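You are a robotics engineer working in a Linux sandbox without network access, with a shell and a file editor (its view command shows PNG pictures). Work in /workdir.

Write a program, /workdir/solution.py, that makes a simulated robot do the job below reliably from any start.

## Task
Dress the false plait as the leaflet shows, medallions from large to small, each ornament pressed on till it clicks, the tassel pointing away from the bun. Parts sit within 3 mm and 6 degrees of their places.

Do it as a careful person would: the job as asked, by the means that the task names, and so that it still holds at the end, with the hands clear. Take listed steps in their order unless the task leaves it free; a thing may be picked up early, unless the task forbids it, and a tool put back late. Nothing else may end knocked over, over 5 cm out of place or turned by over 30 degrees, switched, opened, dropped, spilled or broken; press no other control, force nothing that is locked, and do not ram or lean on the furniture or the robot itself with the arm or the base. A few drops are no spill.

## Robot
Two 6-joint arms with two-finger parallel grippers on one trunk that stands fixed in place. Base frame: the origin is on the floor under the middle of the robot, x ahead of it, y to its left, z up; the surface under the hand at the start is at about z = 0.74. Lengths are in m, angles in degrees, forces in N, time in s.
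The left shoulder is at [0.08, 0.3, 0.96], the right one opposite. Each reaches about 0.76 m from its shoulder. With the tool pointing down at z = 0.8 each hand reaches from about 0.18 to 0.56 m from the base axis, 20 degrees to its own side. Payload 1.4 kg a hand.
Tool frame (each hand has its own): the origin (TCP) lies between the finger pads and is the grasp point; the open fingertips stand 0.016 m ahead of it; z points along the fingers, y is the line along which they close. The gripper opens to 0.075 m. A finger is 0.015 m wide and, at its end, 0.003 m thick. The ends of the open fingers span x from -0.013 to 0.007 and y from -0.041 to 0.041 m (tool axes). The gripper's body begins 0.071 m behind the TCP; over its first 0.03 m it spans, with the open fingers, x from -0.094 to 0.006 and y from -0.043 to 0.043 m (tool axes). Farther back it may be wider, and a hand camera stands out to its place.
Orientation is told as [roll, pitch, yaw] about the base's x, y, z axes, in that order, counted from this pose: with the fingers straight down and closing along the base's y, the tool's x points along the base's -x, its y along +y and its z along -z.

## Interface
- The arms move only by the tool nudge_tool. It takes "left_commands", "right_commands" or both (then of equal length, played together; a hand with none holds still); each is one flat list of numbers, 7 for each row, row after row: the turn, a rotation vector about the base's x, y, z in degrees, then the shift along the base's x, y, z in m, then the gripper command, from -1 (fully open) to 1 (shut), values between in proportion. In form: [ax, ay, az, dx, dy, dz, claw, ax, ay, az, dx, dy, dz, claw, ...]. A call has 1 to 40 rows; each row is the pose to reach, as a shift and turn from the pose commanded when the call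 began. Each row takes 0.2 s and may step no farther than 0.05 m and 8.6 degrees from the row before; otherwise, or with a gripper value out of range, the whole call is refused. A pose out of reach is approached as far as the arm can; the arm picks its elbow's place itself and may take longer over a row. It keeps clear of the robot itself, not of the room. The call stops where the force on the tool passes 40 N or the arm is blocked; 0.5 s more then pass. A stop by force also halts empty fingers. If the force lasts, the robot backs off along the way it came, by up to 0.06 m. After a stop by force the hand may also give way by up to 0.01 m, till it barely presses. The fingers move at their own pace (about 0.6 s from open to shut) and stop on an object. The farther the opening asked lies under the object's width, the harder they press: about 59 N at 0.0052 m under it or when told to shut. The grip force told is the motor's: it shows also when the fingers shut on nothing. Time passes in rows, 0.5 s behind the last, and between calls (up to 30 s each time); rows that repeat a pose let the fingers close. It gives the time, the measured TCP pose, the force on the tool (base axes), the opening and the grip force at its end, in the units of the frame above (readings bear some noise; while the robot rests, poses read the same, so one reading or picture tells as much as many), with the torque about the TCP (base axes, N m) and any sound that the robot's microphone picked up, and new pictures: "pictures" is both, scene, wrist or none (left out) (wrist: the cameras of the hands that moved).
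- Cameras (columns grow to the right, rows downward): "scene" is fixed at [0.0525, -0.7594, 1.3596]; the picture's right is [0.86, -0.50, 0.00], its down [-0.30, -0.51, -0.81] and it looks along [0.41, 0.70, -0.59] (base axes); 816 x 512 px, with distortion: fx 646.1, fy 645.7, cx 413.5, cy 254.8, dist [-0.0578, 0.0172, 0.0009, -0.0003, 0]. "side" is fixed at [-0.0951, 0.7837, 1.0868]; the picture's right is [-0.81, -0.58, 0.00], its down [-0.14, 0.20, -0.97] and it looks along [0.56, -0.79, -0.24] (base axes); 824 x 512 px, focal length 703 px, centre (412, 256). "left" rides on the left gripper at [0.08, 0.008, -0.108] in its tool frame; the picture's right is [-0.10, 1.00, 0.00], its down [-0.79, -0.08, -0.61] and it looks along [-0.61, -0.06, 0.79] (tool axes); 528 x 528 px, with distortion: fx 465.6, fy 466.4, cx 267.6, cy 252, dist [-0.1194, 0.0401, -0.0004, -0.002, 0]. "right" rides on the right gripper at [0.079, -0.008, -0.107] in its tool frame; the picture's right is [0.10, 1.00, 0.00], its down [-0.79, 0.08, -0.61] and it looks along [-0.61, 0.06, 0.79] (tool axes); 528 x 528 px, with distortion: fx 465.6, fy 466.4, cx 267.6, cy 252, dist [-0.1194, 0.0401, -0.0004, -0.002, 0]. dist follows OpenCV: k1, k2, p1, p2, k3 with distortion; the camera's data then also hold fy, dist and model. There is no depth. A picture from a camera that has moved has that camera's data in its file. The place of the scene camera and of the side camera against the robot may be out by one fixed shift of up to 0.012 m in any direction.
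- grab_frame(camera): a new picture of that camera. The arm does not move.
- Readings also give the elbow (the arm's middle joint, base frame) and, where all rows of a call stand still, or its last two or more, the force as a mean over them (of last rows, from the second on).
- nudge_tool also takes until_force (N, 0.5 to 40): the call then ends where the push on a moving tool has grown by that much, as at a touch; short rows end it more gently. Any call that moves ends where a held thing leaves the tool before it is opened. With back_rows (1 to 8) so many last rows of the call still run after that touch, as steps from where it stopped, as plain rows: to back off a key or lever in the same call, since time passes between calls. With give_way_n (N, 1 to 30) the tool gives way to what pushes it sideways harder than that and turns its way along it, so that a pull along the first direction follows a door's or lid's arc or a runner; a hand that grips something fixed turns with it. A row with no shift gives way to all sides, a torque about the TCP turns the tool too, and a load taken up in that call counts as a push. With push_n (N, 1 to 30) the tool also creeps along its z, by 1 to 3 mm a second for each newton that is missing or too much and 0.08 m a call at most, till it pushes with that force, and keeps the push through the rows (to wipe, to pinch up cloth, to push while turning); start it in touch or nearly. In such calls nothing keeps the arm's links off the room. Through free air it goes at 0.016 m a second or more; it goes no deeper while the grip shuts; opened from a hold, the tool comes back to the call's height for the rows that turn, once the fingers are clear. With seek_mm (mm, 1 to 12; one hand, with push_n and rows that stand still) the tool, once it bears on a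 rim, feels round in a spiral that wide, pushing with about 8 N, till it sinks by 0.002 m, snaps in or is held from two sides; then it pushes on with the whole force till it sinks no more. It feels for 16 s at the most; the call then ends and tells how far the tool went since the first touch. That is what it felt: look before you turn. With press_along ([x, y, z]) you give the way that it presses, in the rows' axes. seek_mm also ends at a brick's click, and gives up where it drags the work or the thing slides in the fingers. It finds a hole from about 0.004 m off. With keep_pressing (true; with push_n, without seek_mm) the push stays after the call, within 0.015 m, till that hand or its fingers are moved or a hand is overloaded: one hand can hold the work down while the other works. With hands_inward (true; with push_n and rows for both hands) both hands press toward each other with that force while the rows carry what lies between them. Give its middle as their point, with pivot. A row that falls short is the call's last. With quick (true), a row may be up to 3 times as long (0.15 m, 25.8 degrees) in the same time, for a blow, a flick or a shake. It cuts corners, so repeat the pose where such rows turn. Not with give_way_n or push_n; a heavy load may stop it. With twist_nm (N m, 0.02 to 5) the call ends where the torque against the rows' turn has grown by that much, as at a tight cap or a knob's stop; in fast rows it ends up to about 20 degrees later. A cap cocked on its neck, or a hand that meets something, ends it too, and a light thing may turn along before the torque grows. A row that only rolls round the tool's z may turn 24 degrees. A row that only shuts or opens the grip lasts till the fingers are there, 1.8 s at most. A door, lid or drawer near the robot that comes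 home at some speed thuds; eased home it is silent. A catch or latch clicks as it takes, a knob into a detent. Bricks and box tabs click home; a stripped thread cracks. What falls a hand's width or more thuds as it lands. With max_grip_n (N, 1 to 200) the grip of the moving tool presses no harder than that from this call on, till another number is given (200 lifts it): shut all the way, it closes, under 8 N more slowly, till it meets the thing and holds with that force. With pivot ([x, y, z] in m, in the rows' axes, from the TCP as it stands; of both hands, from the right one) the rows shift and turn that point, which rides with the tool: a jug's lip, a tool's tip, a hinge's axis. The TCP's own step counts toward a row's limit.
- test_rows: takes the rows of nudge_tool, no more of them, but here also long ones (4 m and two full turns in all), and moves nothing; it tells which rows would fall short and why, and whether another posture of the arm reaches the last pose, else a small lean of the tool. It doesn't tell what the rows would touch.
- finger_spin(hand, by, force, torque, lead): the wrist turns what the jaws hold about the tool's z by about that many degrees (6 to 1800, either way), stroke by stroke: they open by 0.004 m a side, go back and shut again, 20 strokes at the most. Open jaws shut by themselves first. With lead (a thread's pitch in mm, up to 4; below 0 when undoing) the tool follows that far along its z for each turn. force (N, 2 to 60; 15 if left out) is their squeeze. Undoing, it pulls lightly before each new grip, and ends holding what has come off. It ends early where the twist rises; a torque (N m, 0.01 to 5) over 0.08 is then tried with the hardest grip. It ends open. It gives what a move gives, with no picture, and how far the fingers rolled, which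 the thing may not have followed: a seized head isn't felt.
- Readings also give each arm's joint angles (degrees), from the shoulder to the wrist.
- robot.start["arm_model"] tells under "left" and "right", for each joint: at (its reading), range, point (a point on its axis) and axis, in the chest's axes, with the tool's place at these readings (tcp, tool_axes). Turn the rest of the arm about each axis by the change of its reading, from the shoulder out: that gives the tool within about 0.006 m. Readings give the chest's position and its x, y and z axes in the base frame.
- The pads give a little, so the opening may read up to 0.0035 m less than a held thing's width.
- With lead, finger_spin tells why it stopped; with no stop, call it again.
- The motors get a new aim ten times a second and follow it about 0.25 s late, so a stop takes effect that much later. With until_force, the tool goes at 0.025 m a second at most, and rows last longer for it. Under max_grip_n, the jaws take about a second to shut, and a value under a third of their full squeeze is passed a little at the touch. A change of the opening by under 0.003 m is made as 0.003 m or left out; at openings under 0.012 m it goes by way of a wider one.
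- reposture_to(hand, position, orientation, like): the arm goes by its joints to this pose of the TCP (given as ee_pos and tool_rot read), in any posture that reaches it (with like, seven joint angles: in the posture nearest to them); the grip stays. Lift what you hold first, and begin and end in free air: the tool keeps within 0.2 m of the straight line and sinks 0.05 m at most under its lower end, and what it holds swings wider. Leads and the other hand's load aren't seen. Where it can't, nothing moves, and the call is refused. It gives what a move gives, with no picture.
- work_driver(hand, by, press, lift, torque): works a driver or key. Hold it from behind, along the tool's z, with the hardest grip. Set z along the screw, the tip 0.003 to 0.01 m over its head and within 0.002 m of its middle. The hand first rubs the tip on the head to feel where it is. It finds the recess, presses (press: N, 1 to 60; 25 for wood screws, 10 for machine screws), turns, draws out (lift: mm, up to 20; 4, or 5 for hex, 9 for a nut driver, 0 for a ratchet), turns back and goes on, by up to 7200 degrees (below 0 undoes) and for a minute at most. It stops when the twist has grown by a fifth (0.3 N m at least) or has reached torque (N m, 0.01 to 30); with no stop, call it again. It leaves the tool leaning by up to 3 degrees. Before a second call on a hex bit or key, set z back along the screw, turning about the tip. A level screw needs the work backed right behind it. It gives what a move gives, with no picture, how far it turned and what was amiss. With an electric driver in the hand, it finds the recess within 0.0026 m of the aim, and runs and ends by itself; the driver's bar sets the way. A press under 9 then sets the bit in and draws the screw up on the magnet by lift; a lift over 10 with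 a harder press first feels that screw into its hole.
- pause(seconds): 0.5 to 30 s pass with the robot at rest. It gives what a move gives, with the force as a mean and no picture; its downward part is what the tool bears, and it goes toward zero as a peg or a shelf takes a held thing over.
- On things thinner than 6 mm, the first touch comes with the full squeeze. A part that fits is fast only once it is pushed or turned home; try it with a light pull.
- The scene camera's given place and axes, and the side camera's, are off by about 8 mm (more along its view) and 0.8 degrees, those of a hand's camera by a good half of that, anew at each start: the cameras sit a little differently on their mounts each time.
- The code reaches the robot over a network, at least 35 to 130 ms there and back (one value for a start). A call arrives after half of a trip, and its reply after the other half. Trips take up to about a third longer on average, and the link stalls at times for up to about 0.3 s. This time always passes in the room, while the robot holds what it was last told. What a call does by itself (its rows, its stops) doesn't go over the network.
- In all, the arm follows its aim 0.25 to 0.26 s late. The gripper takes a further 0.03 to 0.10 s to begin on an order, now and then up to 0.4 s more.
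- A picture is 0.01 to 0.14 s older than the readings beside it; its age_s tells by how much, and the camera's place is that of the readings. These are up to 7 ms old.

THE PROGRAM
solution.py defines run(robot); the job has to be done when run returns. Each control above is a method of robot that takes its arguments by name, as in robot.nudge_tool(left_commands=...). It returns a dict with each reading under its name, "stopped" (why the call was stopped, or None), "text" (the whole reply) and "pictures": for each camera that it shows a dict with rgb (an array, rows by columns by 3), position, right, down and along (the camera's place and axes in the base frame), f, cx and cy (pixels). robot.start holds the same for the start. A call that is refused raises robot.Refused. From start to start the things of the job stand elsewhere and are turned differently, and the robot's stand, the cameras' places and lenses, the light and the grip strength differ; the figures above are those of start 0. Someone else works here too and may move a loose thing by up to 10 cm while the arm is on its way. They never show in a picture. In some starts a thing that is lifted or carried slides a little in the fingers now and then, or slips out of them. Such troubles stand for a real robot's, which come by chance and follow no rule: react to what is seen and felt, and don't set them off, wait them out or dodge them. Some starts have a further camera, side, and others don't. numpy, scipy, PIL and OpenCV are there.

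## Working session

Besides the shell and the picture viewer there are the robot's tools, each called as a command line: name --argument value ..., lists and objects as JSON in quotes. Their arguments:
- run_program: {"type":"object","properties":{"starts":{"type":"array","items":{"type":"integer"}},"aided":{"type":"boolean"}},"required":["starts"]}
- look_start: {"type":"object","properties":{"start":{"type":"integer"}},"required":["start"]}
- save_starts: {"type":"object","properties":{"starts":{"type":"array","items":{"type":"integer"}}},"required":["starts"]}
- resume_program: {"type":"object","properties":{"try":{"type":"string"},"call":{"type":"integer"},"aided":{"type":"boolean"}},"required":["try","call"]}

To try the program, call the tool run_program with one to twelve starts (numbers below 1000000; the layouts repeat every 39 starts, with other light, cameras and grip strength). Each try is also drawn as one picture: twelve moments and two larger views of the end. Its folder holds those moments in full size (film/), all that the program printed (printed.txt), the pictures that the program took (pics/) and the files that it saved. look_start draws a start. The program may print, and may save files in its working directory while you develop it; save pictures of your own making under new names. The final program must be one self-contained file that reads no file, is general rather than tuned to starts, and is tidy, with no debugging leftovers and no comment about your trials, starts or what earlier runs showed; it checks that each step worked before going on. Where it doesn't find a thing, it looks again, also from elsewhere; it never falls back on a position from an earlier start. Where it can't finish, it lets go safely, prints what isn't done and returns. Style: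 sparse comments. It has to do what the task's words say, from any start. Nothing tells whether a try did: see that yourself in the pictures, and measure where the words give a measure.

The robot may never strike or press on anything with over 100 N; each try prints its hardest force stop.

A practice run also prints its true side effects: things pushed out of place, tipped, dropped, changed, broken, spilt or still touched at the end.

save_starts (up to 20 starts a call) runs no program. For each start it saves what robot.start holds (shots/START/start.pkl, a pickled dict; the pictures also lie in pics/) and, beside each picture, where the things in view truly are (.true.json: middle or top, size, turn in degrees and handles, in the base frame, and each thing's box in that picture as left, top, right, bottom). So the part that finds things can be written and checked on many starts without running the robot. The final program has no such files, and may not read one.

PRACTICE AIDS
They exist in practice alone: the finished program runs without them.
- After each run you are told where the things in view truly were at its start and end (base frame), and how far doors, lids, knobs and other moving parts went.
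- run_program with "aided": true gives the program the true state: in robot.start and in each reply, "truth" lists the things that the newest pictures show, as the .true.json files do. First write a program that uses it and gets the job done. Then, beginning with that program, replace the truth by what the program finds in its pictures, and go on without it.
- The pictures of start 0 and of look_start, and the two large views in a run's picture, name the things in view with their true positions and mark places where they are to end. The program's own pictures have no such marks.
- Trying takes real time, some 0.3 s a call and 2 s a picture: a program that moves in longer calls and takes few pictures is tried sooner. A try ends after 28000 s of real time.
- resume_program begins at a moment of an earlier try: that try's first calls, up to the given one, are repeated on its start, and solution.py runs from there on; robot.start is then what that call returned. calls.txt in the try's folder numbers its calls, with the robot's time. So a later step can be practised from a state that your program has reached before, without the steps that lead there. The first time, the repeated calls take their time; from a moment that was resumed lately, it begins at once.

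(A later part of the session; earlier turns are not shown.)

```bash
cd /workdir; cat dev/src/20_vision.py
```

```text
# -------------------------------------------------------------------- vision

Edges = namedtuple("Edges", "points pixels normals")
Sighting = namedtuple("Sighting", "pose covariance support")


def ranked(sightings):
    return sorted(filter(None, sightings), key=lambda sighting: -sighting.support)


def camera_pose(picture):
    axes = np.transpose([picture[name] for name in ("right", "down", "along")])
    return Pose(picture["position"], turn(turn_vector(axes)))


class View:
    """A picture with its camera's pose; hidden pixels are NaN."""

    def __init__(self, picture, camera):
        self.rgb = picture["rgb"].astype(np.float32)
        self.camera = camera
        self.focal = np.array([picture["f"], picture.get("fy", picture["f"])])
        self.centre = np.array([picture["cx"], picture["cy"]])
        self.dist = np.array(picture.get("dist", np.zeros(5)), float)

    def project(self, points):
        local = (points - self.camera.p) @ self.camera.R
        depth = np.maximum(local[..., 2], 1e-3)
        x, y = local[..., 0] / depth, local[..., 1] / depth
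        k1, k2, p1, p2, k3 = self.dist
        r = np.minimum(x * x + y * y, 2)
        a, b = np.clip(x, -2, 2), np.clip(y, -2, 2)
        return np.stack([x * k + 2 * p1 * a * b + p2 * (r + 2 * a * a),
                         y * k + p1 * (r + 2 * b * b) + 2 * p2 * a * b], -1) * self.focal + self.centre

    def rays(self, pixels):
        raw = ((np.array(pixels, float) - self.centre) / self.focal).reshape(-1, 1, 2)
        flat = cv2.undistortPoints(raw, np.eye(3), self.dist)[:, 0]
        return np.c_[flat, np.ones(len(flat))] @ self.camera.R.T

    def on_plane(self, pixels, z):
        rays = self.rays(pixels)
        return self.camera.p + rays * (z - self.camera.p[2]) / np.minimum(rays[:, 2:], -1e-3)

    def scale(self, point):
        """Pixels per metre at a point."""
        return self.focal[0] / max((point - self.camera.p) @ self.camera.R[:, 2], 0.03)

    def at(self, pixels):
        pixels = np.clip(pixels, -9, 9999).astype(np.float32)
        grid = pixels.reshape(len(pixels), -1, 2)
        colours = cv2.remap(self.rgb, grid, None, cv2.INTER_LINEAR, borderValue=(np.nan,) * 3)
        return colours.reshape(pixels.shape[:-1] + (3,))

    def sample(self, points):
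        return self.at(self.project(points))

    def hide(self, points):
        mask = np.zeros(self.rgb.shape[:2], np.uint8)
        outline = cv2.convexHull(np.clip(self.project(points), -3e3, 3e3).round().astype(np.int32))
        cv2.fillConvexPoly(mask, outline, 1)
        self.rgb[mask > 0] = np.nan


def hue_and_saturation(rgb):
    hsv = cv2.cvtColor(np.nan_to_num(rgb).astype(np.float32).reshape(1, -1, 3), cv2.COLOR_RGB2HSV)
    hsv = hsv.reshape(rgb.shape)
    return (hsv[..., 0] + 60) % 360 - 60, hsv[..., 1]


def find_fingertips(view):
    """The shift of a hand camera on its mount, from the open fingers' outline, or None."""
    bright = view.rgb.max(-1)
    smooth = np.log(cv2.GaussianBlur(bright, (0, 0), 1.0) + 10)
    nominal = (FINGERTIP + [0, FULL_GAP / 2, 0]) * np.array([[1, -1, 1], [1, 1, 1]])
    tips = []
    for tip, hull in zip(view.project(nominal), finger_hulls(FULL_GAP)):
        corners = view.project(hull) - tip
        x, y = (tip - 60).round().astype(int)
        score, count = 0, 0
        for a, b, steps in ((5, 1, 8), (1, 0, 3), (0, 3, 8)):
            side = corners[b] - corners[a]
            out = unit(side[::-1] * [1, -1])
            out *= 3 * np.sign(out @ (corners[a] - corners.mean(0)))
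            for spot in corners[a] + side * (np.arange(steps)[:, None] + 0.5) / steps:
                outside, inside = (smooth[y + v:y + v + 120, x + u:x + u + 120] for u, v in
                                   np.round([spot + out, spot - out]).astype(int))
                score, count = score + np.tanh(2 * (outside - inside)), count + 1
        if score.max() < 0.55 * count:
            return None
        v, u = np.unravel_index(score.argmax(), score.shape)
        x, y = x + u - 10, y + v - 7
        patch = cv2.resize(bright[y:y + 20, x:x + 20], None, fx=5, fy=5, interpolation=cv2.INTER_CUBIC)
        dark = patch < (np.median(patch[55:90, 35:65]) + np.median(patch[:25])) / 2
        labels = cv2.connectedComponents(dark.astype(np.uint8))[1]
        rows, columns = np.nonzero(labels == labels[75, 50])
        top = rows.min()
        tips.append([x + (columns[rows < top + 25].mean() + 0.5) / 5 - 0.5, y + top / 5 - 0.5])
    rays = view.rays(tips)
    span = nominal[1] - nominal[0]
    depths = np.linalg.lstsq(rays.T * [-1, 1], span, rcond=None)[0]
    seen = view.camera.p + rays * depths[:, None]
    shift = (nominal - seen).mean(0)
    if np.linalg.norm(seen[1] - seen[0] - span) > 0.002 or np.linalg.norm(shift) > 0.025:
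        return None
    return shift


def trace(view, pose, points, outward, reach, chroma=None):
    """Search across an outline for a fall in `chroma`, or without it for a row of pearls."""
    along = np.cross(UP, outward) * 1e-4
    pixels = view.project(pose(points))
    tangents = unit(view.project(pose(points + along)) - pixels + 1e-12)
    normals = tangents[:, ::-1] * [1, -1]
    facing = ((view.project(pose(points + outward * 1e-4)) - pixels) * normals).sum(1)
    normals[facing < 0] *= -1
    half = 0 if chroma else int(round(2 * PEARL_RADIUS * view.scale(pose(points.mean(0)))))
    size = int(2 * reach) + 4
    steps = np.arange(-size - half, size + half + 1) / 2
    width = 1.5 if chroma else 0.4 * half
    grid = (pixels[:, None, None] + normals[:, None, None] * steps[:, None]
            + tangents[:, None, None] * np.linspace(-width, width, 5)[:, None, None])
    colours = view.at(grid)
    profile = (colours @ np.array(chroma) if chroma else colours.min(-1)).mean(1)
    fall = -gaussian_filter1d(profile, 1.2, order=1, axis=1, mode="nearest", truncate=2.5)
    if not chroma:
        fall = np.sqrt(np.maximum(-fall[:, :-2 * half], 0) * np.maximum(fall[:, 2 * half:], 0))
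        steps = steps[half:-half]
    known, fall = np.isfinite(fall), np.nan_to_num(fall)
    best, peak = fall.argmax(1), fall.max(1)
    near = np.abs(steps - steps[best][:, None]) <= 1.5
    weight = np.maximum(fall - 0.5 * peak[:, None], 0) * near
    offset = (weight * steps).sum(1) / (weight.sum(1) + 1e-9)
    good = (peak > 2) & (np.abs(offset) < reach) & known[:, size] & (known | ~near).all(1)
    return Edges(points[good], (pixels + normals * offset[:, None])[good], normals[good])


def adjust(pose, prior, spread, J, miss, weight):
    """One least-squares step; gives the new pose and its covariance."""
    stiffness = np.diag(1 / np.square(spread))
    covariance = np.linalg.inv(J.T * weight @ J + stiffness)
    step = -covariance @ (J.T @ (weight * miss) + stiffness @ (pose - prior))
    return pose.moved(step[:3], step[3:]), covariance


def fit(view, pose, prior, spread, edges, tolerance):
    """Robustly move `pose` so that its outline meets the edges."""
    points, pixels, normals = (np.concatenate(field) for field in zip(*edges))
    if len(points) < 8:
        return None

    def misses(trial):
        return ((view.project(trial(points)) - pixels) * normals).sum(1)

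    for _ in range(6):
        miss = misses(pose)
        J = np.array([misses(pose.moved(d[:3], d[3:])) - miss for d in np.eye(6) * 1e-6]).T * 1e6
        pose, covariance = adjust(pose, prior, spread, J, miss, 3 / (1 + (miss / tolerance) ** 2) ** 2)
    return Sighting(pose, covariance, int((np.abs(misses(pose)) < 1).sum()))


def ring_scores(view, plane, reach, radii):
    """A grid on the plane, and for each radius how much a bright ring surrounds colour there."""
    cell = 0.0007
    steps = np.arange(-reach - radii[-1] - 0.004, reach + radii[-1] + 0.004, cell)
    grid = plane(np.stack(np.broadcast_arrays(steps[:, None], steps, 0.0), -1))
    colours = cv2.GaussianBlur(view.sample(grid), (3, 3), 0.9)
    white = np.log(colours.min(-1) + 25)
    vivid = np.log(colours.max(-1) + 25) - white

    def shifted(image, by):
        matrix = np.float32([[1, 0, -by[1] / cell], [0, 1, -by[0] / cell]])
        return cv2.warpAffine(image, matrix, image.shape[::-1], flags=cv2.INTER_NEAREST)

    scores = np.zeros((len(radii),) + white.shape, np.float32)
    for way in spokes(24):
        inner = np.maximum(*(np.minimum(white - shifted(white, inset), shifted(vivid, inset) - vivid)
                             for inset in (-0.0021 * way, -0.0030 * way)))
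        outer = 2 * (white - shifted(white, 0.0022 * way)) + 0.15
        evidence = np.clip(np.nan_to_num(np.minimum(inner, outer)), 0, 0.3) / (0.3 * 24)
        for score, radius in zip(scores, radii):
            score += shifted(evidence, radius * way)
    return grid, scores


def harmonics(values):
    """Spectrum round a ring of samples, some of them hidden."""
    known = np.isfinite(values)
    if known.mean() < 0.3:
        return np.zeros(len(values), complex)
    centred = np.where(known, values - values[known].mean(), 0)
    return np.fft.fft(centred.reshape(len(values), -1).mean(1)).conj() / known.mean() / len(values)


def pearl_spectrum(view, pose, part):
    beads = view.sample(pose(spokes(192)[:, None] * (part.radius - PEARL_INSET + np.c_[[-6e-4, 0, 6e-4]])))
    return harmonics(beads.min(-1) / (beads.max(-1) + 5))


def face_yaw(view, pose, part):
    """How far the part is turned from `pose` about its own axis; None for a tassel without cones."""
    ring = part.radius - PEARL_INSET
    ways = spokes(180)[:, None]
    if part is MOON:
        face = view.sample(pose(ways * np.linspace(0.1, 0.7, 12)[:, None] * ring - 0.0006 * UP))
        return np.angle(-harmonics(face.min(-1))[1])
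    face = view.sample(pose(ways * np.linspace(0.45, 0.72, 8)[:, None] * ring - 0.0004 * UP))
    gold = face[..., 0] if part.hues[1] > 100 else face[..., 1]
    folds = 12 if part is TASSEL else part.folds
    yaw = np.angle(harmonics(gold / face.sum(-1).clip(1))[folds]) / folds
    if part is not TASSEL:
        return yaw
    yaws = yaw + np.arange(12) * np.pi / 6
    strands = circle(yaws[:, None, None] + STRANDS[:, None] + [-0.04, 0, 0.04]).reshape(12, -1, 1, 3)
    hue, saturation = hue_and_saturation(view.sample(pose(strands * np.c_[0.02:0.034:0.003] - 0.001 * UP)))
    tufts = view.sample(pose(strands * np.c_[0.043:0.05:0.003])).max(-1)
    cones = ((hue > 25) & (hue < 62) & (saturation > 0.55)).mean((1, 2))
    score = cones - (tufts > 0.55 * np.nanmedian(face.max(-1))).mean((1, 2))
    return yaws[score.argmax()] if score.max() > 0.2 else None


def has_colour(view, pose, part):
    ring = part.radius - PEARL_INSET
    face = view.sample(pose(spokes(48)[:, None] * np.linspace(0.5 * ring, ring - 0.0028, 4)[:, None]))
    face = face[np.isfinite(face[..., 0])]
    if len(face) < 50:
        return False
    chroma = np.ptp(face, axis=1)
    hue, saturation = hue_and_saturation(face[chroma >= np.median(chroma)].mean(0))
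    return saturation > 0.25 and part.hues[0] < hue < part.hues[1]


def confirm_part(view, guess, part):
    """Fit the ring of pearls; their number and the enamel's colour must be the part's."""
    ring, ways, pose = part.radius - PEARL_INSET, spokes(48), guess
    for reach, tolerance in ((0.002, 3.0), (0.0015, 2.0), (0.001, 1.5), (0.0008, 1.2)):
        edges = trace(view, pose, ways * ring, ways, reach * view.scale(pose.p))
        sighting = fit(view, pose, guess, [0.02] * 3 + [0.1, 0.1, 0.001], [edges], tolerance)
        if sighting is None:
            return None
        pose = sighting.pose
    whole = sighting.support >= max(22, 30 * np.isfinite(view.sample(pose(ways * ring))).mean())
    if not whole or 16 + np.abs(pearl_spectrum(view, pose, part))[16:48].argmax() != part.pearls:
        return None
    yaw = face_yaw(view, pose, part)
    return None if yaw is None else match_face(view, pose @ level([0, 0, 0], yaw), part)


def find_parts(view, plane, reach, parts):
    """The parts whose faces lie near `plane`, within `reach` of its origin."""
    rings = [part.radius - PEARL_INSET for part in parts]
    radii = np.arange(0.88 * min(rings), 1.13 * max(rings), 0.0006)
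    grid, scores = ring_scores(view, plane, reach, radii)
    found = {}
    for part, ring in zip(parts, rings):
        fitting = np.abs(radii / ring - 1) < 0.13
        best = scores[fitting].max(0)
        peaks = np.argwhere((best == maximum_filter(best, 5)) & (best > 0.2))
        for i, j in sorted(peaks, key=lambda peak: -best[tuple(peak)])[:25]:
            radius = radii[fitting][scores[fitting, i, j].argmax()]
            guess = Pose(view.camera.p + (grid[i, j] - view.camera.p) * ring / radius, plane.R)
            sighting = has_colour(view, guess, part) and confirm_part(view, guess, part)
            if sighting and -0.1 < (sighting.pose.p - plane.p)[2] / (view.camera.p - plane.p)[2] < 0.17:
                found[part] = sighting
                break
    return found


def paint_face(part, spots, slant):
    """Where rim, enamel and inlay show at spots of a face (complex, in mm) seen along `slant`."""
    radius, ring = 1000 * part.radius, 1000 * (part.radius - PEARL_INSET)

    def raised(height):
        return spots + height * slant

    def dome(offset, size):
        behind = np.minimum((offset * slant.conj()).real, 0)
        return np.abs(offset) ** 2 - behind ** 2 / (1 + np.abs(slant) ** 2) < size ** 2

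    def nearest_spoke(count):
        angle = np.angle(raised(0.36))
        return np.exp(1j * (angle - wrap(angle, 2 * np.pi / count)))

    enamel = np.abs(spots) < radius - 4.2
    rim = ~enamel * (1 - 0.9 * dome(spots * (1 - ring / np.abs(spots)), 1.3))
    if part is MOON:
        slices = raised(np.linspace(0.1, 1.1, 3)[:, None, None])
        crescent = ((np.abs(slices) < 8.65) & (np.abs(slices - 3.75) > 6.65)).any(0)
        return rim, enamel & ~crescent, crescent
    inlay = np.abs(raised(0.55)) < 0.316 * radius
    if part.folds == 8:
        gem = raised(0.36) - 0.624 * ring * nearest_spoke(8)
        inlay |= (np.abs(gem) < 0.107 * radius + 0.55) & ~dome(gem, 0.107 * radius - 0.22)
    else:
        inlay |= (np.abs((raised(0.36) / nearest_spoke(12)).imag) < 0.76) & enamel
    inlay &= ~dome(raised(0.45), min(3.4, 0.177 * radius))
    return rim, enamel & ~inlay, inlay


class Face:
    """A part's face as it should look near `pose`, to be compared with the picture's chroma."""

    def __init__(self, view, pose, part, blur):
        self.view, self.blur, self.cell = view, blur, part.radius / 36
        steps = (np.arange(216) - 107.5) * self.cell / 3
        spots = steps[:, None] + 1j * steps
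        eye = pose.inverse()(view.camera.p)
        slant = (complex(*eye[:2]) - spots) / max(eye[2], 0.01)
        layers = np.dstack(paint_face(part, 1000 * spots, slant)).astype(np.float32)
        layers = cv2.GaussianBlur(layers, (0, 0), 2)[1::3, 1::3]
        self.spots, self.slant = spots[1::3, 1::3], slant[1::3, 1::3]
        self.points = np.dstack([self.spots.real, self.spots.imag, np.zeros(self.spots.shape)])
        shading = [layers[..., :2] * self.points[..., [axis]] / part.radius for axis in (0, 1)]
        off_ring = (np.abs(self.spots) - part.radius + PEARL_INSET) / 0.002
        pearls = np.exp(1j * part.pearls * np.angle(self.spots) - off_ring ** 2) * (blur < 2.5)
        self.layers = np.dstack([layers, *shading, pearls.real, pearls.imag, np.ones(self.spots.shape)])
        self.inside = np.abs(self.spots - 0.0005 * self.slant) < part.radius - 0.0006

    def improve(self, pose, prior):
        """Slide the face into place; its support is the share of the picture that it explains."""
        for _ in range(4):
            colours = self.view.sample(pose(self.points))
            chroma = colours @ [[1, 0.5], [-1, 0.5], [0, -1]] / np.sqrt(colours.mean(-1, keepdims=True) / 130 + 0.23)
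            known = np.isfinite(chroma[..., 0]) & self.inside
            if known.sum() < 0.45 * self.inside.sum():
                return None
            stack = np.where(known[..., None], np.dstack([chroma, self.layers]), 0)
            stack = cv2.GaussianBlur(stack.astype(np.float32), (0, 0), self.blur)
            seen, basis = np.split(stack / stack[..., -1:].clip(1e-3), [2], -1)
            mixing = np.linalg.pinv(basis[known].astype(float))
            drawn = basis @ (mixing @ seen[known])
            miss = (seen - drawn)[known]
            score = 1 - miss.var(0).sum() / (seen[known].var(0).sum() + 1e-9)

            slant, spots = self.slant[known], self.spots[known]
            flows = np.broadcast_arrays(1, 1j, -slant, -slant * spots.imag, slant * spots.real, 1j * spots)
            flows = np.stack(flows, -1)[:, None] @ np.kron(np.eye(2), pose.R.T)
            dx, dy = np.gradient(drawn, self.cell, axis=(0, 1))
            J = (dx[known, :, None] * flows.real + dy[known, :, None] * flows.imag).reshape(-1, 12)
            J = (J - basis[known] @ (mixing @ J)).reshape(-1, 6)
            weight = 1 / (30 * self.blur ** 2 * (miss.var() + miss ** 2 / 4) + 1e-3)
            pose, covariance = adjust(pose, prior, [0.01] * 3 + [0.1, 0.1, 0.2], J, miss.ravel(), weight.ravel())
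        return Sighting(pose, covariance, score)


def match_face(view, guess, part, doubt=0.0, least=0.6):
    """The exact pose of a face that lies within `doubt` above or below the guess in the picture."""
    poses = [guess.moved(view.camera.R[:, 1] * by) for by in np.arange(-doubt, doubt + 1e-4, 0.002)]
    for blur, kept in ((3, 4), (2, 1), (1.1, 1)):
        face = Face(view, poses[0], part, blur)
        sightings = ranked(face.improve(pose, guess) for pose in poses)
        if not sightings:
            return None
        poses = [sighting.pose for sighting in sightings[:kept]]
    best = sightings[0]
    if part is MOON:
        yaw = np.angle(pearl_spectrum(view, best.pose, part)[part.pearls]) / part.pearls
        best = best._replace(pose=best.pose @ level([0, 0, 0], yaw))
    return best if best.support > least else None


def hair_half_width(x):
    return np.interp(x, [-0.216, -0.205, -0.18, -0.14, -0.118, -0.108, 0.15, 0.159],
                     [0, 0.038, 0.055, 0.055, 0.042, 0.028, 0.015, 0], left=-1, right=-1)


def plait_edges(view, pose, dressed, reach):
    """Bare pads and their pins, the pearls of mounted parts, and the felt's border."""
    eye = pose.inverse()(view.camera.p)
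    edges = []
    for part in PARTS:
        stud = np.array([*part.stud, 0])
        if part in dressed:
            ring = seat(part)(spokes(24) * (part.radius - PEARL_INSET))
            edges.append(trace(view, pose, ring, spokes(24), reach))
            continue
        away = np.arctan2(*(stud - eye)[1::-1])
        rim = circle(away + np.radians(np.r_[-85:-24:10, 25:86:10]))
        pin = circle(away + np.radians(np.r_[110:251:28]))
        points = stud + np.vstack([rim * PAD_RADIUS, pin * PIN_RADIUS])
        edges.append(trace(view, pose, points, np.vstack([rim, -pin]), reach, PAD_CHROMA[part.pad]))
    border = [(x, y * FELT_HALF[1], 0, y) for x in np.arange(-0.21, 0.211, 0.007) for y in (-1, 1)]
    border += [(x * FELT_HALF[0], y, x, 0) for y in np.arange(-0.049, 0.05, 0.007) for x in (-1, 1)]
    points = np.array([(x, y, FELT_Z - PAD_Z) for x, y, _, _ in border])
    outward = np.array([(x, y, 0.0) for _, _, x, y in border])
    sight = points + (eye - points) / (eye - points)[:, 2:] * np.linspace(0, 0.02, 5)[:, None, None]
    clear = (np.abs(sight[..., 1]) > hair_half_width(sight[..., 0]) + 0.004).all(0)
    return edges, trace(view, pose, points[clear], outward[clear], 1.5 * reach, (-0.3, 0, 1))


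def plait_likeness(view, pose, dressed):
    """How much each visible spot looks like the plait at `pose`: dark hair, pale felt, coloured studs."""
    x = np.arange(-0.2, 0.135, 0.008)
    hair = np.array([(a, side * 0.8 * hair_half_width(a), -0.007) for a in x for side in (-1, 1)])
    for part in dressed:
        hair = hair[np.linalg.norm(hair[:, :2] - part.stud, axis=1) > part.radius + 0.004]
    felt = np.array([(a, side * 0.047, FELT_Z - PAD_Z) for a in x[12:] + 0.02 for side in (-1, 1)])
    votes = [(105 - view.sample(pose(hair)).max(-1)) / 25, (view.sample(pose(felt)).min(-1) - 75) / 25]
    for part in PARTS:
        spots = spokes(10) * 0.0065 + [*part.stud, 0]
        if part in dressed:
            spots = seat(part)(spokes(10) * (part.radius - 0.005))
        votes.append(view.sample(pose(spots)) @ PAD_CHROMA[part.pad] / 15 - 1)
    votes = np.concatenate(votes).clip(-1, 1)
    return votes[np.isfinite(votes)]


def plait_guesses(view, expected, dressed):
    """Poses that put studs of the right colour on the coloured spots in the picture."""
    hue, saturation = hue_and_saturation(cv2.GaussianBlur(view.rgb, (3, 3), 1))
    vivid = (saturation > 0.4) & (np.ptp(view.rgb, axis=-1) > 35)
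    matches = []
    for colour, low, high in (("red", -25, 10), ("green", 95, 170), ("blue", 205, 255)):
        mask = (vivid & (hue > low) & (hue < high)).astype(np.uint8)
        mask = cv2.morphologyEx(mask, cv2.MORPH_CLOSE, np.ones((5, 5)))
        _, _, stats, centres = cv2.connectedComponentsWithStats(mask)
        for index in 1 + np.argsort(-stats[1:, 4])[:7]:
            for part in PARTS:
                spot = view.on_plane(centres[index], PAD_Z + FACE_HEIGHT * (part in dressed))[0]
                if (part.pad == colour and stats[index, 4] > 120
                        and np.linalg.norm(spot - view.camera.p) < 0.5):
                    matches.append((np.array([*part.stud, FACE_HEIGHT * (part in dressed)]), spot))
    guesses = []
    if expected is not None:
        guesses += [expected] + [expected.moved(spot - expected(stud)) for stud, spot in matches]
    for (stud, spot), (other_stud, other_spot) in combinations(matches, 2):
        model, seen = complex(*(other_stud - stud)[:2]), complex(*(other_spot - spot)[:2])
        if abs(seen) > 0.02 and 0.85 < abs(model / seen) < 1.15:
            guess = level([0, 0, 0], np.angle(seen / model))
            spot = view.camera.p + (spot - view.camera.p) * abs(model / seen)
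            guesses.append(guess.moved(spot - guess(stud)))
    return guesses


def find_plait(view, expected, dressed):
    """The plait where it is expected; elsewhere only if the picture shows a good part of it."""
    guesses = plait_guesses(view, expected, dressed)
    likely = sorted(guesses, key=lambda guess: -plait_likeness(view, guess, dressed).sum())
    found = []
    for guess in guesses[:expected is not None] + likely[:4]:
        pose = guess
        for reach, tolerance in ((9, 7.0), (6, 4.0), (4, 2.0), (2.5, 1.2), (2, 1.0)):
            studs, border = plait_edges(view, pose, dressed, reach)
            sighting = fit(view, pose, guess, [0.01] * 3 + [0.03] * 3, studs + [border], tolerance)
            if sighting is None:
                break
            pose = sighting.pose
        else:
            votes, counts = plait_likeness(view, pose, dressed), np.array([len(edges.points) for edges in studs])
            unmoved = expected is not None and np.linalg.norm((pose - expected) * [1, 1, 1, 0.2, 0.2, 0.2]) < 0.025
            enough = ((counts >= 6).sum() >= 3 and sighting.support >= 70
                      or unmoved and counts.sum() >= 9 and sighting.support >= 22)
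            if enough and pose.tilt < 0.2 and votes.sum() > 5 + 0.25 * len(votes):
                found.append(sighting)
    return ranked(found)[0] if found else None
```

```bash
cd /workdir; cat dev/src/40_map.py dev/src/50_plan.py dev/src/60_job.py
```

```text
# ----------------------------------------------------------------------- map

ERROR_DRIFT = np.array([2, 0.7, 0.7, 1, 1, 1, 0.5, 0.5, 0.5]) / 1000


def error_covariance(side):
    """Of six joint offsets and a shift of the whole arm, which about cancel in the middle of its reach."""
    middle = Pose([0.4, SHOULDER_Y[side] / 2, 0.8], TOOL_DOWN)
    spread = np.diag([0.015, 0.02, 0.02, 0.04, 0.04, 0.04, 0.004, 0.004, 0.004])
    spread[6:] -= jacobian(middle.p, *forward(side, inverse(side, middle))[1:])[:3] @ spread[:6]
    return spread @ spread.T


def sighting_noise(camera, thing, sighting):
    """The fit's own covariance and the camera's errors, which grow with the range."""
    pose = sighting.pose
    ray = camera.R @ [0, -0.25, 1] if thing is PLAIT else pose.p - camera.p
    ray *= (pose.p[2] - camera.p[2]) / ray[2]
    doubt = ray @ ray * (0.3 if thing is PLAIT else 1)
    noise = np.diag([0.0001 + 0.008 * ray @ ray] * 3 + [0.003 + 0.3 * doubt] * 3) ** 2
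    noise[:3, :3] += np.outer(unit(ray), unit(ray)) * (0.1 * doubt) ** 2
    lever = np.eye(6)
    lever[:3, 3:] = np.cross(pose.p - camera.p - ray, np.eye(3))
    return 9 * sighting.covariance + lever @ noise @ lever.T


class Map:
    """A Kalman filter over each arm's reading errors and each thing's x, y, z and yaw."""

    def __init__(self):
        self.slots = {thing: 18 + 4 * index + np.arange(4) for index, thing in enumerate([PLAIT] + PARTS)}
        self.slots.update(left=np.arange(9), right=9 + np.arange(9))
        self.state = np.zeros(18 + 4 * (1 + len(PARTS)))
        self.errors = {"left": self.state[:9], "right": self.state[9:18]}
        self.covariance = block_diag(*map(error_covariance, SHOULDER_Y), np.eye(len(self.state) - 18))
        self.tilts, self.last_joints = {}, {}

    def __contains__(self, thing):
        return thing in self.tilts

    def __getitem__(self, thing):
        *p, yaw = self.state[self.slots[thing]]
        return level(p, yaw).moved(spin=self.tilts[thing])

    def loosen(self, thing, spread):
        slots = self.slots[thing]
        self.covariance[slots, slots] += np.square(spread)

    def put(self, thing, pose, tilt=(0, 0, 0)):
        """Start afresh on a thing. The plait's known height anchors all others."""
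        slots = self.slots[thing]
        self.state[slots] = *pose.p[:2], PAD_Z if thing is PLAIT else pose.p[2], pose.yaw
        self.covariance[slots] = self.covariance[:, slots] = 0
        self.loosen(thing, [0.05, 0.05, 0.001 if thing is PLAIT else 0.05, 0.3])
        self.tilts[thing] = tilt

    def see(self, arm, thing, sighting):
        """Take in a sighting; gives False if it can't be right."""
        pose = sighting.pose
        if thing is not PLAIT:
            change = self[thing if thing in self else PLAIT].yaw - pose.yaw
            pose = pose @ level([0, 0, 0], change - wrap(change, 2 * np.pi / thing.folds))
        travel = np.abs(arm.q - self.last_joints.get(arm.side, arm.q)).max()
        self.last_joints[arm.side] = arm.q
        self.loosen(arm.side, ERROR_DRIFT * (1 + 2 * travel))

        noise = sighting_noise(arm.tool @ arm.mount, thing, sighting)
        H = np.zeros((6, len(self.state)))
        H[:, self.slots[arm.side]] = np.c_[arm.jacobian(pose.p), np.eye(6, 3)]
        H[[0, 1, 2, 5], self.slots[thing]] = -1
        spread = H @ self.covariance @ H.T + noise
        tilt = (pose - level(pose.p, pose.yaw))[3:]
        if tilt[:2] @ np.linalg.solve(spread[3:5, 3:5], tilt[:2]) > 25:
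            if thing is not PLAIT:
                self.put(thing, pose, tilt)
            return thing is not PLAIT
        if thing not in self or (self[thing] - pose) @ np.linalg.solve(spread, self[thing] - pose) > 35:
            self.put(thing, pose)
        self.tilts[thing] = (0, 0, 0)
        gain = self.covariance @ H.T @ np.linalg.inv(H @ self.covariance @ H.T + noise)
        self.state += gain @ (self[thing] - pose)
        self.covariance -= gain @ H @ self.covariance
        self.covariance = (self.covariance + self.covariance.T) / 2
        return True

# ------------------------------------------------------------------ planning

Move = namedtuple("Move", "arm grasp rest")
GRASP_YAWS, GRASP_LEANS = np.radians(np.arange(0, 360, 15)), np.radians([-24, -10, 4, 12, 20, 27, 34, 41])
TIP_ROOM = 0.002
TRAVEL_Z = 0.825
HAND_POINTS = np.array([(x, side * y, z) for side in (-1, 0, 1) for x, y, z in (
    (0.0, 0.04, 0.015), (-0.065, 0.05, -0.064), (-0.094, 0.045, -0.071), (-0.094, 0.05, -0.11),
    (0.006, 0.06, -0.065), (0.055, 0.033, -0.12), (0.105, 0.033, -0.09), (0.11, 0.033, -0.125))])


def grasp_pose(yaw, lean):
    """The tool in a part's frame, its fingertips just above the part's foot."""
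    axes = hand_axes(yaw, lean)
    lowest = (FINGER_HULLS[0] @ axes[2]).min()
    return Pose([*-(axes @ PINCH)[:2], TIP_ROOM - FACE_HEIGHT - lowest], axes)


GRASPS = [grasp_pose(yaw, lean) for yaw in GRASP_YAWS for lean in GRASP_LEANS]


class Planner:
    """Rates hand poses for reach and room, and picks arms, grasps, resting places and routes."""

    def __init__(self, arms, places):
        self.arms, self.map = arms, places
        self.leaflet = (0.375, 0.0, np.inf)

    def note_surroundings(self):
        """The leaflet leans back from just behind the plait's board, and behind any part that fell there."""
        x, y, _ = self.map[PLAIT].p
        fallen = [self.map[part].p[0] + part.radius + 0.005 for part in PARTS
                  if part in self.map and abs(self.map[part].p[1] - y) < 0.25]
        self.leaflet = (max([x + 0.075] + fallen), y, 0.25)

    def leaflet_room(self, points):
        foot, middle, half_width = self.leaflet
        x, y, z = np.transpose(points)
        return np.max([0.88 * (foot - x) + 0.47 * (z - TABLE_Z), np.abs(y - middle) - half_width, z - 1.02], 0)

    def strain(self, arm, goal, push=0.0):
        """How awkward a pose is for the arm; infinite where it can't be had."""
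        q = inverse(arm.side, goal.moved(-arm.shift))
        tool, points, axes = forward(arm.side, q)
        told = q - arm.offsets
        bend = min(q[2], told[2]) + np.angle(FOREARM)
        if bend < LEAST_BEND or np.min([told - JOINT_LIMITS[0], JOINT_LIMITS[1] - told]) < 0.1:
            return np.inf
        told -= push * jacobian(tool.p, points, axes)[2] / JOINT_STIFFNESS
        x, y, z = forward(arm.side, told)[0](arm.given_mount.p)
        trunk = min(max(x - 0.19, z - 0.86), np.hypot(x - 0.06, abs(y) - 0.3) - 0.1, np.hypot(x, y) - 0.15)
        hand, wrist = goal(HAND_POINTS), points[3:] + arm.shift
        room = min(trunk, self.leaflet_room(hand).min(), self.leaflet_room(wrist).min() - 0.045)
        if room < 0 or hand[hand[:, 2].argsort()[3], 2] < TABLE_Z + 0.015:
            return np.inf
        aside = np.abs(hand[:, 1] - self.leaflet[1]).max()
        excess = np.maximum([(0.03 - room) / 0.02, (aside - 0.5) / 0.02, (0.9 - bend) / 0.35], 0)
        return excess @ excess + (q[4] / 0.6) ** 2 + (q[5] / 1.7) ** 4

    def obstacles(self, part):
        """Upright cylinders for the hair and the other parts, as x, y, top and radius."""
        x = np.arange(-0.115, 0.15, 0.008)
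        hair = np.vstack([np.c_[x, 0 * x, 0 * x - 0.003, hair_half_width(x + 0.007)], [-0.162, 0, -0.003, 0.056]])
        things = [(self.map[PLAIT], hair)]
        things += [(self.map[other], bulk(other)) for other in PARTS if other in self.map and other is not part]
        return np.vstack([np.c_[pose(discs[:, :3]), discs[:, 3]] for pose, discs in things])

    def costs(self, part, pose, spare, push=0.0, failed=()):
        """For each arm and grasp, the cost of holding the part at pose and opening by `spare` a side."""
        discs = np.vstack([self.obstacles(part), np.c_[pose(bulk(part)[1:, :3]), bulk(part)[1:, 3]]])
        fingers = np.vstack([hull for gap in (0, spare) for hull in finger_hulls(2 * (part.radius + gap))[:2]])
        floor = pose(spokes(16) * part.radius - FACE_HEIGHT * UP)[:, 2].min()
        board_top = FELT_Z if floor < FELT_Z - 0.008 else -np.inf
        costs = np.full((len(self.arms), len(GRASPS)), np.inf)
        for index, grasp in enumerate(GRASPS):
            goal = pose @ grasp
            points = goal(np.vstack([fingers, HAND_POINTS[HAND_POINTS[:, 2] < 0]]))
            z = points[:, 2:]
            apart = np.linalg.norm(points[:, None, :2] - discs[:, :2], axis=-1) - discs[:, 3]
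            off_board = (np.abs(self.map[PLAIT].inverse()(points)[:, :2]) - BOARD_HALF).max(1, keepdims=True)
            room = min(np.maximum(apart, 3 * (z - discs[:, 2])).min(),
                       np.maximum(off_board, 3 * (z - board_top)).min(), 4 * (z.min() - floor))
            _, lean, roll = hand_angles(goal.R)
            cost = (max(0.008 - room, 0) / 0.004) ** 3 + ((lean - 0.3) / 0.25) ** 2 + (roll / 0.4) ** 2
            cost += sum(4 * (goal.R[:, 1] @ other.R[:, 1]) ** 10 for other in failed)
            costs[:, index] = [cost + self.strain(arm, goal, push) for arm in self.arms]
        return costs

    def cheapest(self, part, options):
        costs, rest = min(options, key=lambda option: option[0].min())
        if np.isinf(costs.min()):
            raise Setback(f"no hand can bring the {part.name} into place")
        arm, grasp = np.unravel_index(costs.argmin(), costs.shape)
        return Move(self.arms[arm], GRASPS[grasp], rest)

    def rests(self, part):
        """Places on the felt, on the robot's side of the braid, where a round part can lie."""
        plait = self.map[PLAIT]
        near = -np.sign(plait.R[0, 1])
        spots = [(x, near * (hair_half_width(x) + part.radius + 0.007)) for x in np.arange(-0.06, 0.15, 0.03)]
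        spots = [(x, near * max(abs(y), 0.044)) for x, y in spots if abs(y) < 0.053] + [(0.19, 0)]
        return [plait @ Pose([x, y, FELT_Z - PAD_Z + FACE_HEIGHT]) for x, y in spots if part is not TASSEL]

    def plan(self, part, failed):
        """The next carry of a part: to its stud, or first to a rest from which it can get there."""
        self.note_surroundings()
        pick = self.costs(part, self.map[part], 0.009, failed=failed)
        mount = self.costs(part, self.map[PLAIT] @ seat(part), 0.003, push=25)
        options = [(pick + mount, None)]
        for rest in self.rests(part) if options[0][0].min() > 4 else []:
            there = self.costs(part, rest, 0.009)
            for steps in range(0, len(GRASP_YAWS), 2):
                turned = np.roll(there, -steps * len(GRASP_LEANS), 1)
                options.append((pick + turned + (turned + mount).min() + 4,
                                rest @ level([0, 0, 0], GRASP_YAWS[steps])))
        return self.cheapest(part, options)

    def plan_turn(self, part, angle, failed):
        before, after = (self.costs(part, self.map[part].moved(spin=by * UP), 0.004, failed=failed) for by in (0, angle))
        return self.cheapest(part, [(before + after, None)])

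    def vantage(self, spot, distance, arms):
        """The arm and tool pose that best show a spot from this distance, or None."""
        options = []
        for arm, yaw, lean in product(arms, np.arange(-1.2, 1.21, 0.2), np.arange(-0.3, 0.61, 0.15)):
            axes = hand_axes(yaw, lean)
            goal = Pose(spot - axes @ arm.mount([0, -0.17 * distance, distance]), axes)
            options.append((self.strain(arm, goal) + (lean / 0.3) ** 2 + yaw ** 2, arm, goal))
        cost, arm, goal = min(options, key=lambda option: option[0])
        return (arm, goal) if np.isfinite(cost) else None

    def route(self, here, goal):
        """Poses that lead to goal above the work and round the leaflet."""
        first, last = (pose.moved(UP * max(TRAVEL_Z - pose.p[2], 0)) for pose in (here, goal))
        if np.linalg.norm((goal - here) * [1, 1, 0, 0.05, 0.05, 0.05]) < 0.02:
            return [goal]
        wanted = min(0.03, *(self.leaflet_room(pose(HAND_POINTS)).min() - 0.002 for pose in (first, last)))
        for limit in np.arange(max(first.p[0], last.p[0]), 0.2, -0.02):
            way = [first, *(pose.moved([min(limit - pose.p[0], 0), 0, 0]) for pose in (first, last)), last]
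            swept = [np.linspace(a(HAND_POINTS), b(HAND_POINTS), 20) for a, b in zip(way, way[1:])]
            if self.leaflet_room(np.reshape(swept, (-1, 3))).min() > wanted:
                return way + [goal]
        return [first, last, goal]


# ------------------------------------------------------------------- the job

FOOT = -FACE_HEIGHT * UP
PRESS_FORCE = 27
MOST_SHIFT, MOST_TWIST = 0.003, np.radians(3)


class Job:
    def __init__(self, robot):
        self.map = Map()
        self.arms = [Arm(robot, side, self.map.errors[side]) for side in SHOULDER_Y]
        self.planner = Planner(self.arms, self.map)
        self.dressed, self.lost = [], set(PARTS)
        self.busy = set(self.arms)

    def travel(self, arm, goal, step=0.025):
        for other in self.busy - {arm}:
            self.park(other)
        self.busy.add(arm)
        arm.go(*self.planner.route(arm.tool, goal), step=step)

    def park(self, arm):
        home = Pose([0.3, 1.25 * SHOULDER_Y[arm.side], 0.95], hand_axes(0, 0.1))
        arm.go(*self.planner.route(arm.tool, home))
        self.busy.discard(arm)

    # Looking

    def note(self, arm, view, sightings):
        """Put the sightings on the map, and correct the view's camera with it."""
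        to_camera, noted = view.camera.inverse(), False
        for thing, sighting in sightings.items():
            if sighting and self.map.see(arm, thing, sighting._replace(pose=view.camera @ to_camera @ sighting.pose)):
                view.camera, noted = arm.tool @ arm.mount, True
                self.lost.discard(thing)
        return noted

    def see_plait(self, arm, view):
        expected = self.map[PLAIT] if PLAIT in self.map else None
        return self.note(arm, view, {PLAIT: find_plait(view, expected, self.dressed)})

    def see_part(self, arm, view, part):
        self.lost.add(part)
        sighting = (find_parts(view, self.map[part], 0.05, [part]).get(part)
                    or match_face(view, self.map[part], part, doubt=0.008, least=0.78))
        return self.note(arm, view, {part: sighting})

    def views(self, spots, distance, arms=None):
        for spot in spots:
            vantage = self.planner.vantage(np.array(spot), distance, arms or self.arms)
            if vantage:
                self.travel(*vantage)
                yield vantage[0], vantage[0].look(), spot

    def search_plait(self, distance=0.38, arms=None):
        spots = [(x, y, PAD_Z) for y in (0.05, -0.1, 0.2, -0.25) for x in (0.4, 0.5)]
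        if PLAIT in self.map:
            spots = [self.map[PLAIT]([x, 0, 0]) for x in (0, -0.1, 0.1)] + spots
        if not any(self.see_plait(arm, view) for arm, view, _ in self.views(spots, distance, arms)):
            raise Setback("the plait was not found")

    def survey(self):
        """Let both hands see the plait, so that they agree on where things are."""
        for arm in self.arms:
            arm.calibrate()
        self.search_plait()
        self.planner.note_surroundings()
        for arm in self.arms:
            for _, view, _ in self.views([self.map[PLAIT].p + [0, 0.3 * SHOULDER_Y[arm.side], 0]], 0.26, [arm]):
                self.see_plait(arm, view)

    def search(self, part):
        x, y, _ = self.map[PLAIT].p
        z = TRAY_Z + FACE_HEIGHT
        spots = [(x + ahead, y + side * 0.36, z) for ahead in (0.06, 0.16, -0.03) for side in (-1, 1)]
        spots += [(x + ahead, y + aside, z) for aside in (-0.48, -0.2, 0, 0.2, 0.48) for ahead in (-0.06, 0.08)]
        if part in self.map:
            last = np.array([*self.map[part].p[:2], z])
            spots = [last + [0, aside, 0] for aside in (0, -0.08, 0.08)] + spots
        for distance in (0.3, 0.24):
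            for arm, view, spot in self.views(spots, distance):
                wanted = [other for other in PARTS if other in self.lost]
                self.note(arm, view, find_parts(view, level(spot), 0.16, wanted))
                if part not in self.lost:
                    return
        raise Setback(f"the {part.name} was not found")

    # Handling

    def pick(self, arm, part, grasp, spare=0.008):
        arm.opening = 2 * (part.radius + spare)
        planned = self.map[part]
        self.travel(arm, (planned @ grasp @ Pose([0, 0, -0.035])).moved(0.035 * UP))
        for height in (0.03, 0.014):
            if not self.see_part(arm, arm.look(), part):
                raise Setback(f"the {part.name} is not where it was")
            if np.linalg.norm((self.map[part] - planned) * [1, 1, 0.5, 0.1, 0.1, 0.06]) > 0.025:
                raise Setback(f"the {part.name} has moved")
            goal = self.map[part] @ grasp
            arm.go(goal.moved(height * UP), step=0.012)
        arm.settle(goal.moved(UP * (arm.tool - goal)[2]), PINCH, 2)
        arm.go(goal.moved(0.002 * UP), step=0.005)
        arm.settle(goal, PINCH, 6)
        if np.linalg.norm(arm.tool(PINCH) - goal(PINCH)) > 0.005:
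            raise Setback(f"the fingers can't get down beside the {part.name}")
        arm.take(part, self.map[part])

    def bring(self, arm, place, push=0):
        """Hold the part just over a place in the plait's frame; gives the tool's pose down there."""
        def goal():
            pose = self.map[PLAIT] @ place @ arm.hold.inverse()
            if np.isinf(self.planner.strain(arm, pose, push)):
                raise Setback(f"the {arm.load.name} can't be set down with this hold")
            return pose

        back = unit(goal().R[:, 0] * [1, 1, 0])
        self.travel(arm, goal().moved(0.05 * UP + 0.025 * back))
        for _ in range(5):
            if not self.see_plait(arm, arm.look()):
                self.search_plait(0.24, [arm])
            hover = goal().moved(0.03 * UP + 0.005 * back)
            if np.linalg.norm((hover - arm.tool) * [1, 1, 1, 0.15, 0.15, 0.15]) < 0.012:
                arm.go(goal().moved(0.01 * UP), step=0.006)
                self.see_plait(arm, arm.look())
                arm.settle(goal().moved(0.0065 * UP), arm.hold(FOOT), 8)
                return goal()
            self.travel(arm, hover, step=0.012)
        raise Setback("the plait could not be made out from close by")

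    def lay(self, arm, goal):
        arm.go(goal.moved(-0.002 * UP), step=0.004)
        self.release(arm)

    def release(self, arm):
        self.map.put(arm.load, arm.tool @ arm.hold)
        arm.let_go()

    def put_back(self, arm):
        """Free the hand: what it still holds goes back where it was picked up."""
        if arm.load and arm.grips():
            goal = self.map[arm.load] @ arm.hold.inverse()
            if np.isinf(self.planner.strain(arm, goal)):
                goal = arm.taken_at.moved(0.006 * UP)
            with suppress(Setback):
                self.travel(arm, goal.moved(0.012 * UP))
                self.lay(arm, goal)
        if arm.load:
            self.lost.add(arm.load)
            self.release(arm)

    def mount(self, arm, part):
        for _ in range(2):
            goal = self.bring(arm, seat(part), PRESS_FORCE)
            arm.settle(goal.moved(0.001 * UP), arm.hold(FOOT), 5)
            self.map.loosen(PLAIT, [0.002, 0.002, 0, 0.01])
            if arm.press(goal, PRESS_FORCE):
                self.dressed.append(part)
                self.release(arm)
                return
        raise Setback(f"the {part.name} did not click")

    def misfits(self, arm, parts):
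        """The parts not seen in place, each with the shifts and twists that the views gave."""
        misfits = {part: [] for part in parts}
        spots = (self.map[PLAIT](seat(part).p + [x, 0, 0])
                 for part in parts for x in (0.03, -0.03) if part in misfits)
        for arm, view, _ in chain([(arm, arm.look(), None)], self.views(spots, 0.22)):
            for part in list(misfits) if self.see_plait(arm, view) else []:
                self.map.put(part, self.map[part])
                if self.see_part(arm, view, part):
                    pose, place = self.map[part], self.map[PLAIT] @ seat(part)
                    shift = np.linalg.norm(view.on_plane(view.project(pose.p), place.p[2]) - place.p)
                    twist = wrap(pose.yaw - place.yaw, 2 * np.pi / part.folds)
                    misfits[part].append((shift, twist))
                    if shift < MOST_SHIFT and abs(twist) < MOST_TWIST:
                        del misfits[part]
        return misfits

    def straighten(self, arm, parts):
        """Turn mounted parts on their studs till they sit straight; gives those that don't."""
        failed = []
        for _ in range(4):
            parts = self.misfits(arm, parts)
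            medians = {part: np.median(seen, 0) for part, seen in parts.items() if seen}
            twists = {part: twist for part, (shift, twist) in medians.items()
                      if shift < MOST_SHIFT and abs(twist) > MOST_TWIST}
            if not twists:
                break
            for part, twist in twists.items():
                with suppress(Setback):
                    arm, grasp, _ = self.planner.plan_turn(part, -twist, failed)
                    failed.append(self.map[part] @ grasp)
                    self.pick(arm, part, grasp, spare=0.004)
                    failed.pop()
                    arm.go(self.map[part].moved(spin=-twist * UP) @ arm.hold.inverse())
                if arm.load:
                    self.release(arm)
        return list(parts)

    def dress(self, part):
        failed = []
        for _ in range(10):
            if part in self.lost:
                self.search(part)
            arm, grasp, rest = self.planner.plan(part, failed)
            try:
                self.pick(arm, part, grasp)
                if rest:
                    self.lay(arm, self.bring(arm, self.map[PLAIT].inverse() @ rest))
                else:
                    self.mount(arm, part)
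            except Setback:
                failed.append(self.map[part] @ grasp)
                self.put_back(arm)
            if part in self.dressed:
                self.straighten(arm, [part])
                return arm
        raise Setback(f"the {part.name} would not go on")

    def clear_hands(self):
        for arm in list(self.busy):
            with suppress(Setback):
                if arm.load:
                    arm.let_go()
            with suppress(Setback):
                self.park(arm)


def run(robot):
    job = Job(robot)
    try:
        job.survey()
        for part in PARTS:
            arm = job.dress(part)
        for part in job.straighten(arm, PARTS):
            print(f"The {part.name} clicked, but was not seen to sit straight on its stud.")
    except Setback as setback:
        missing = [part.name for part in PARTS if part not in job.dressed]
        print(f"Not finished: {setback}. Not pressed on: {', '.join(missing) or 'none'}.")
    job.clear_hands()
```

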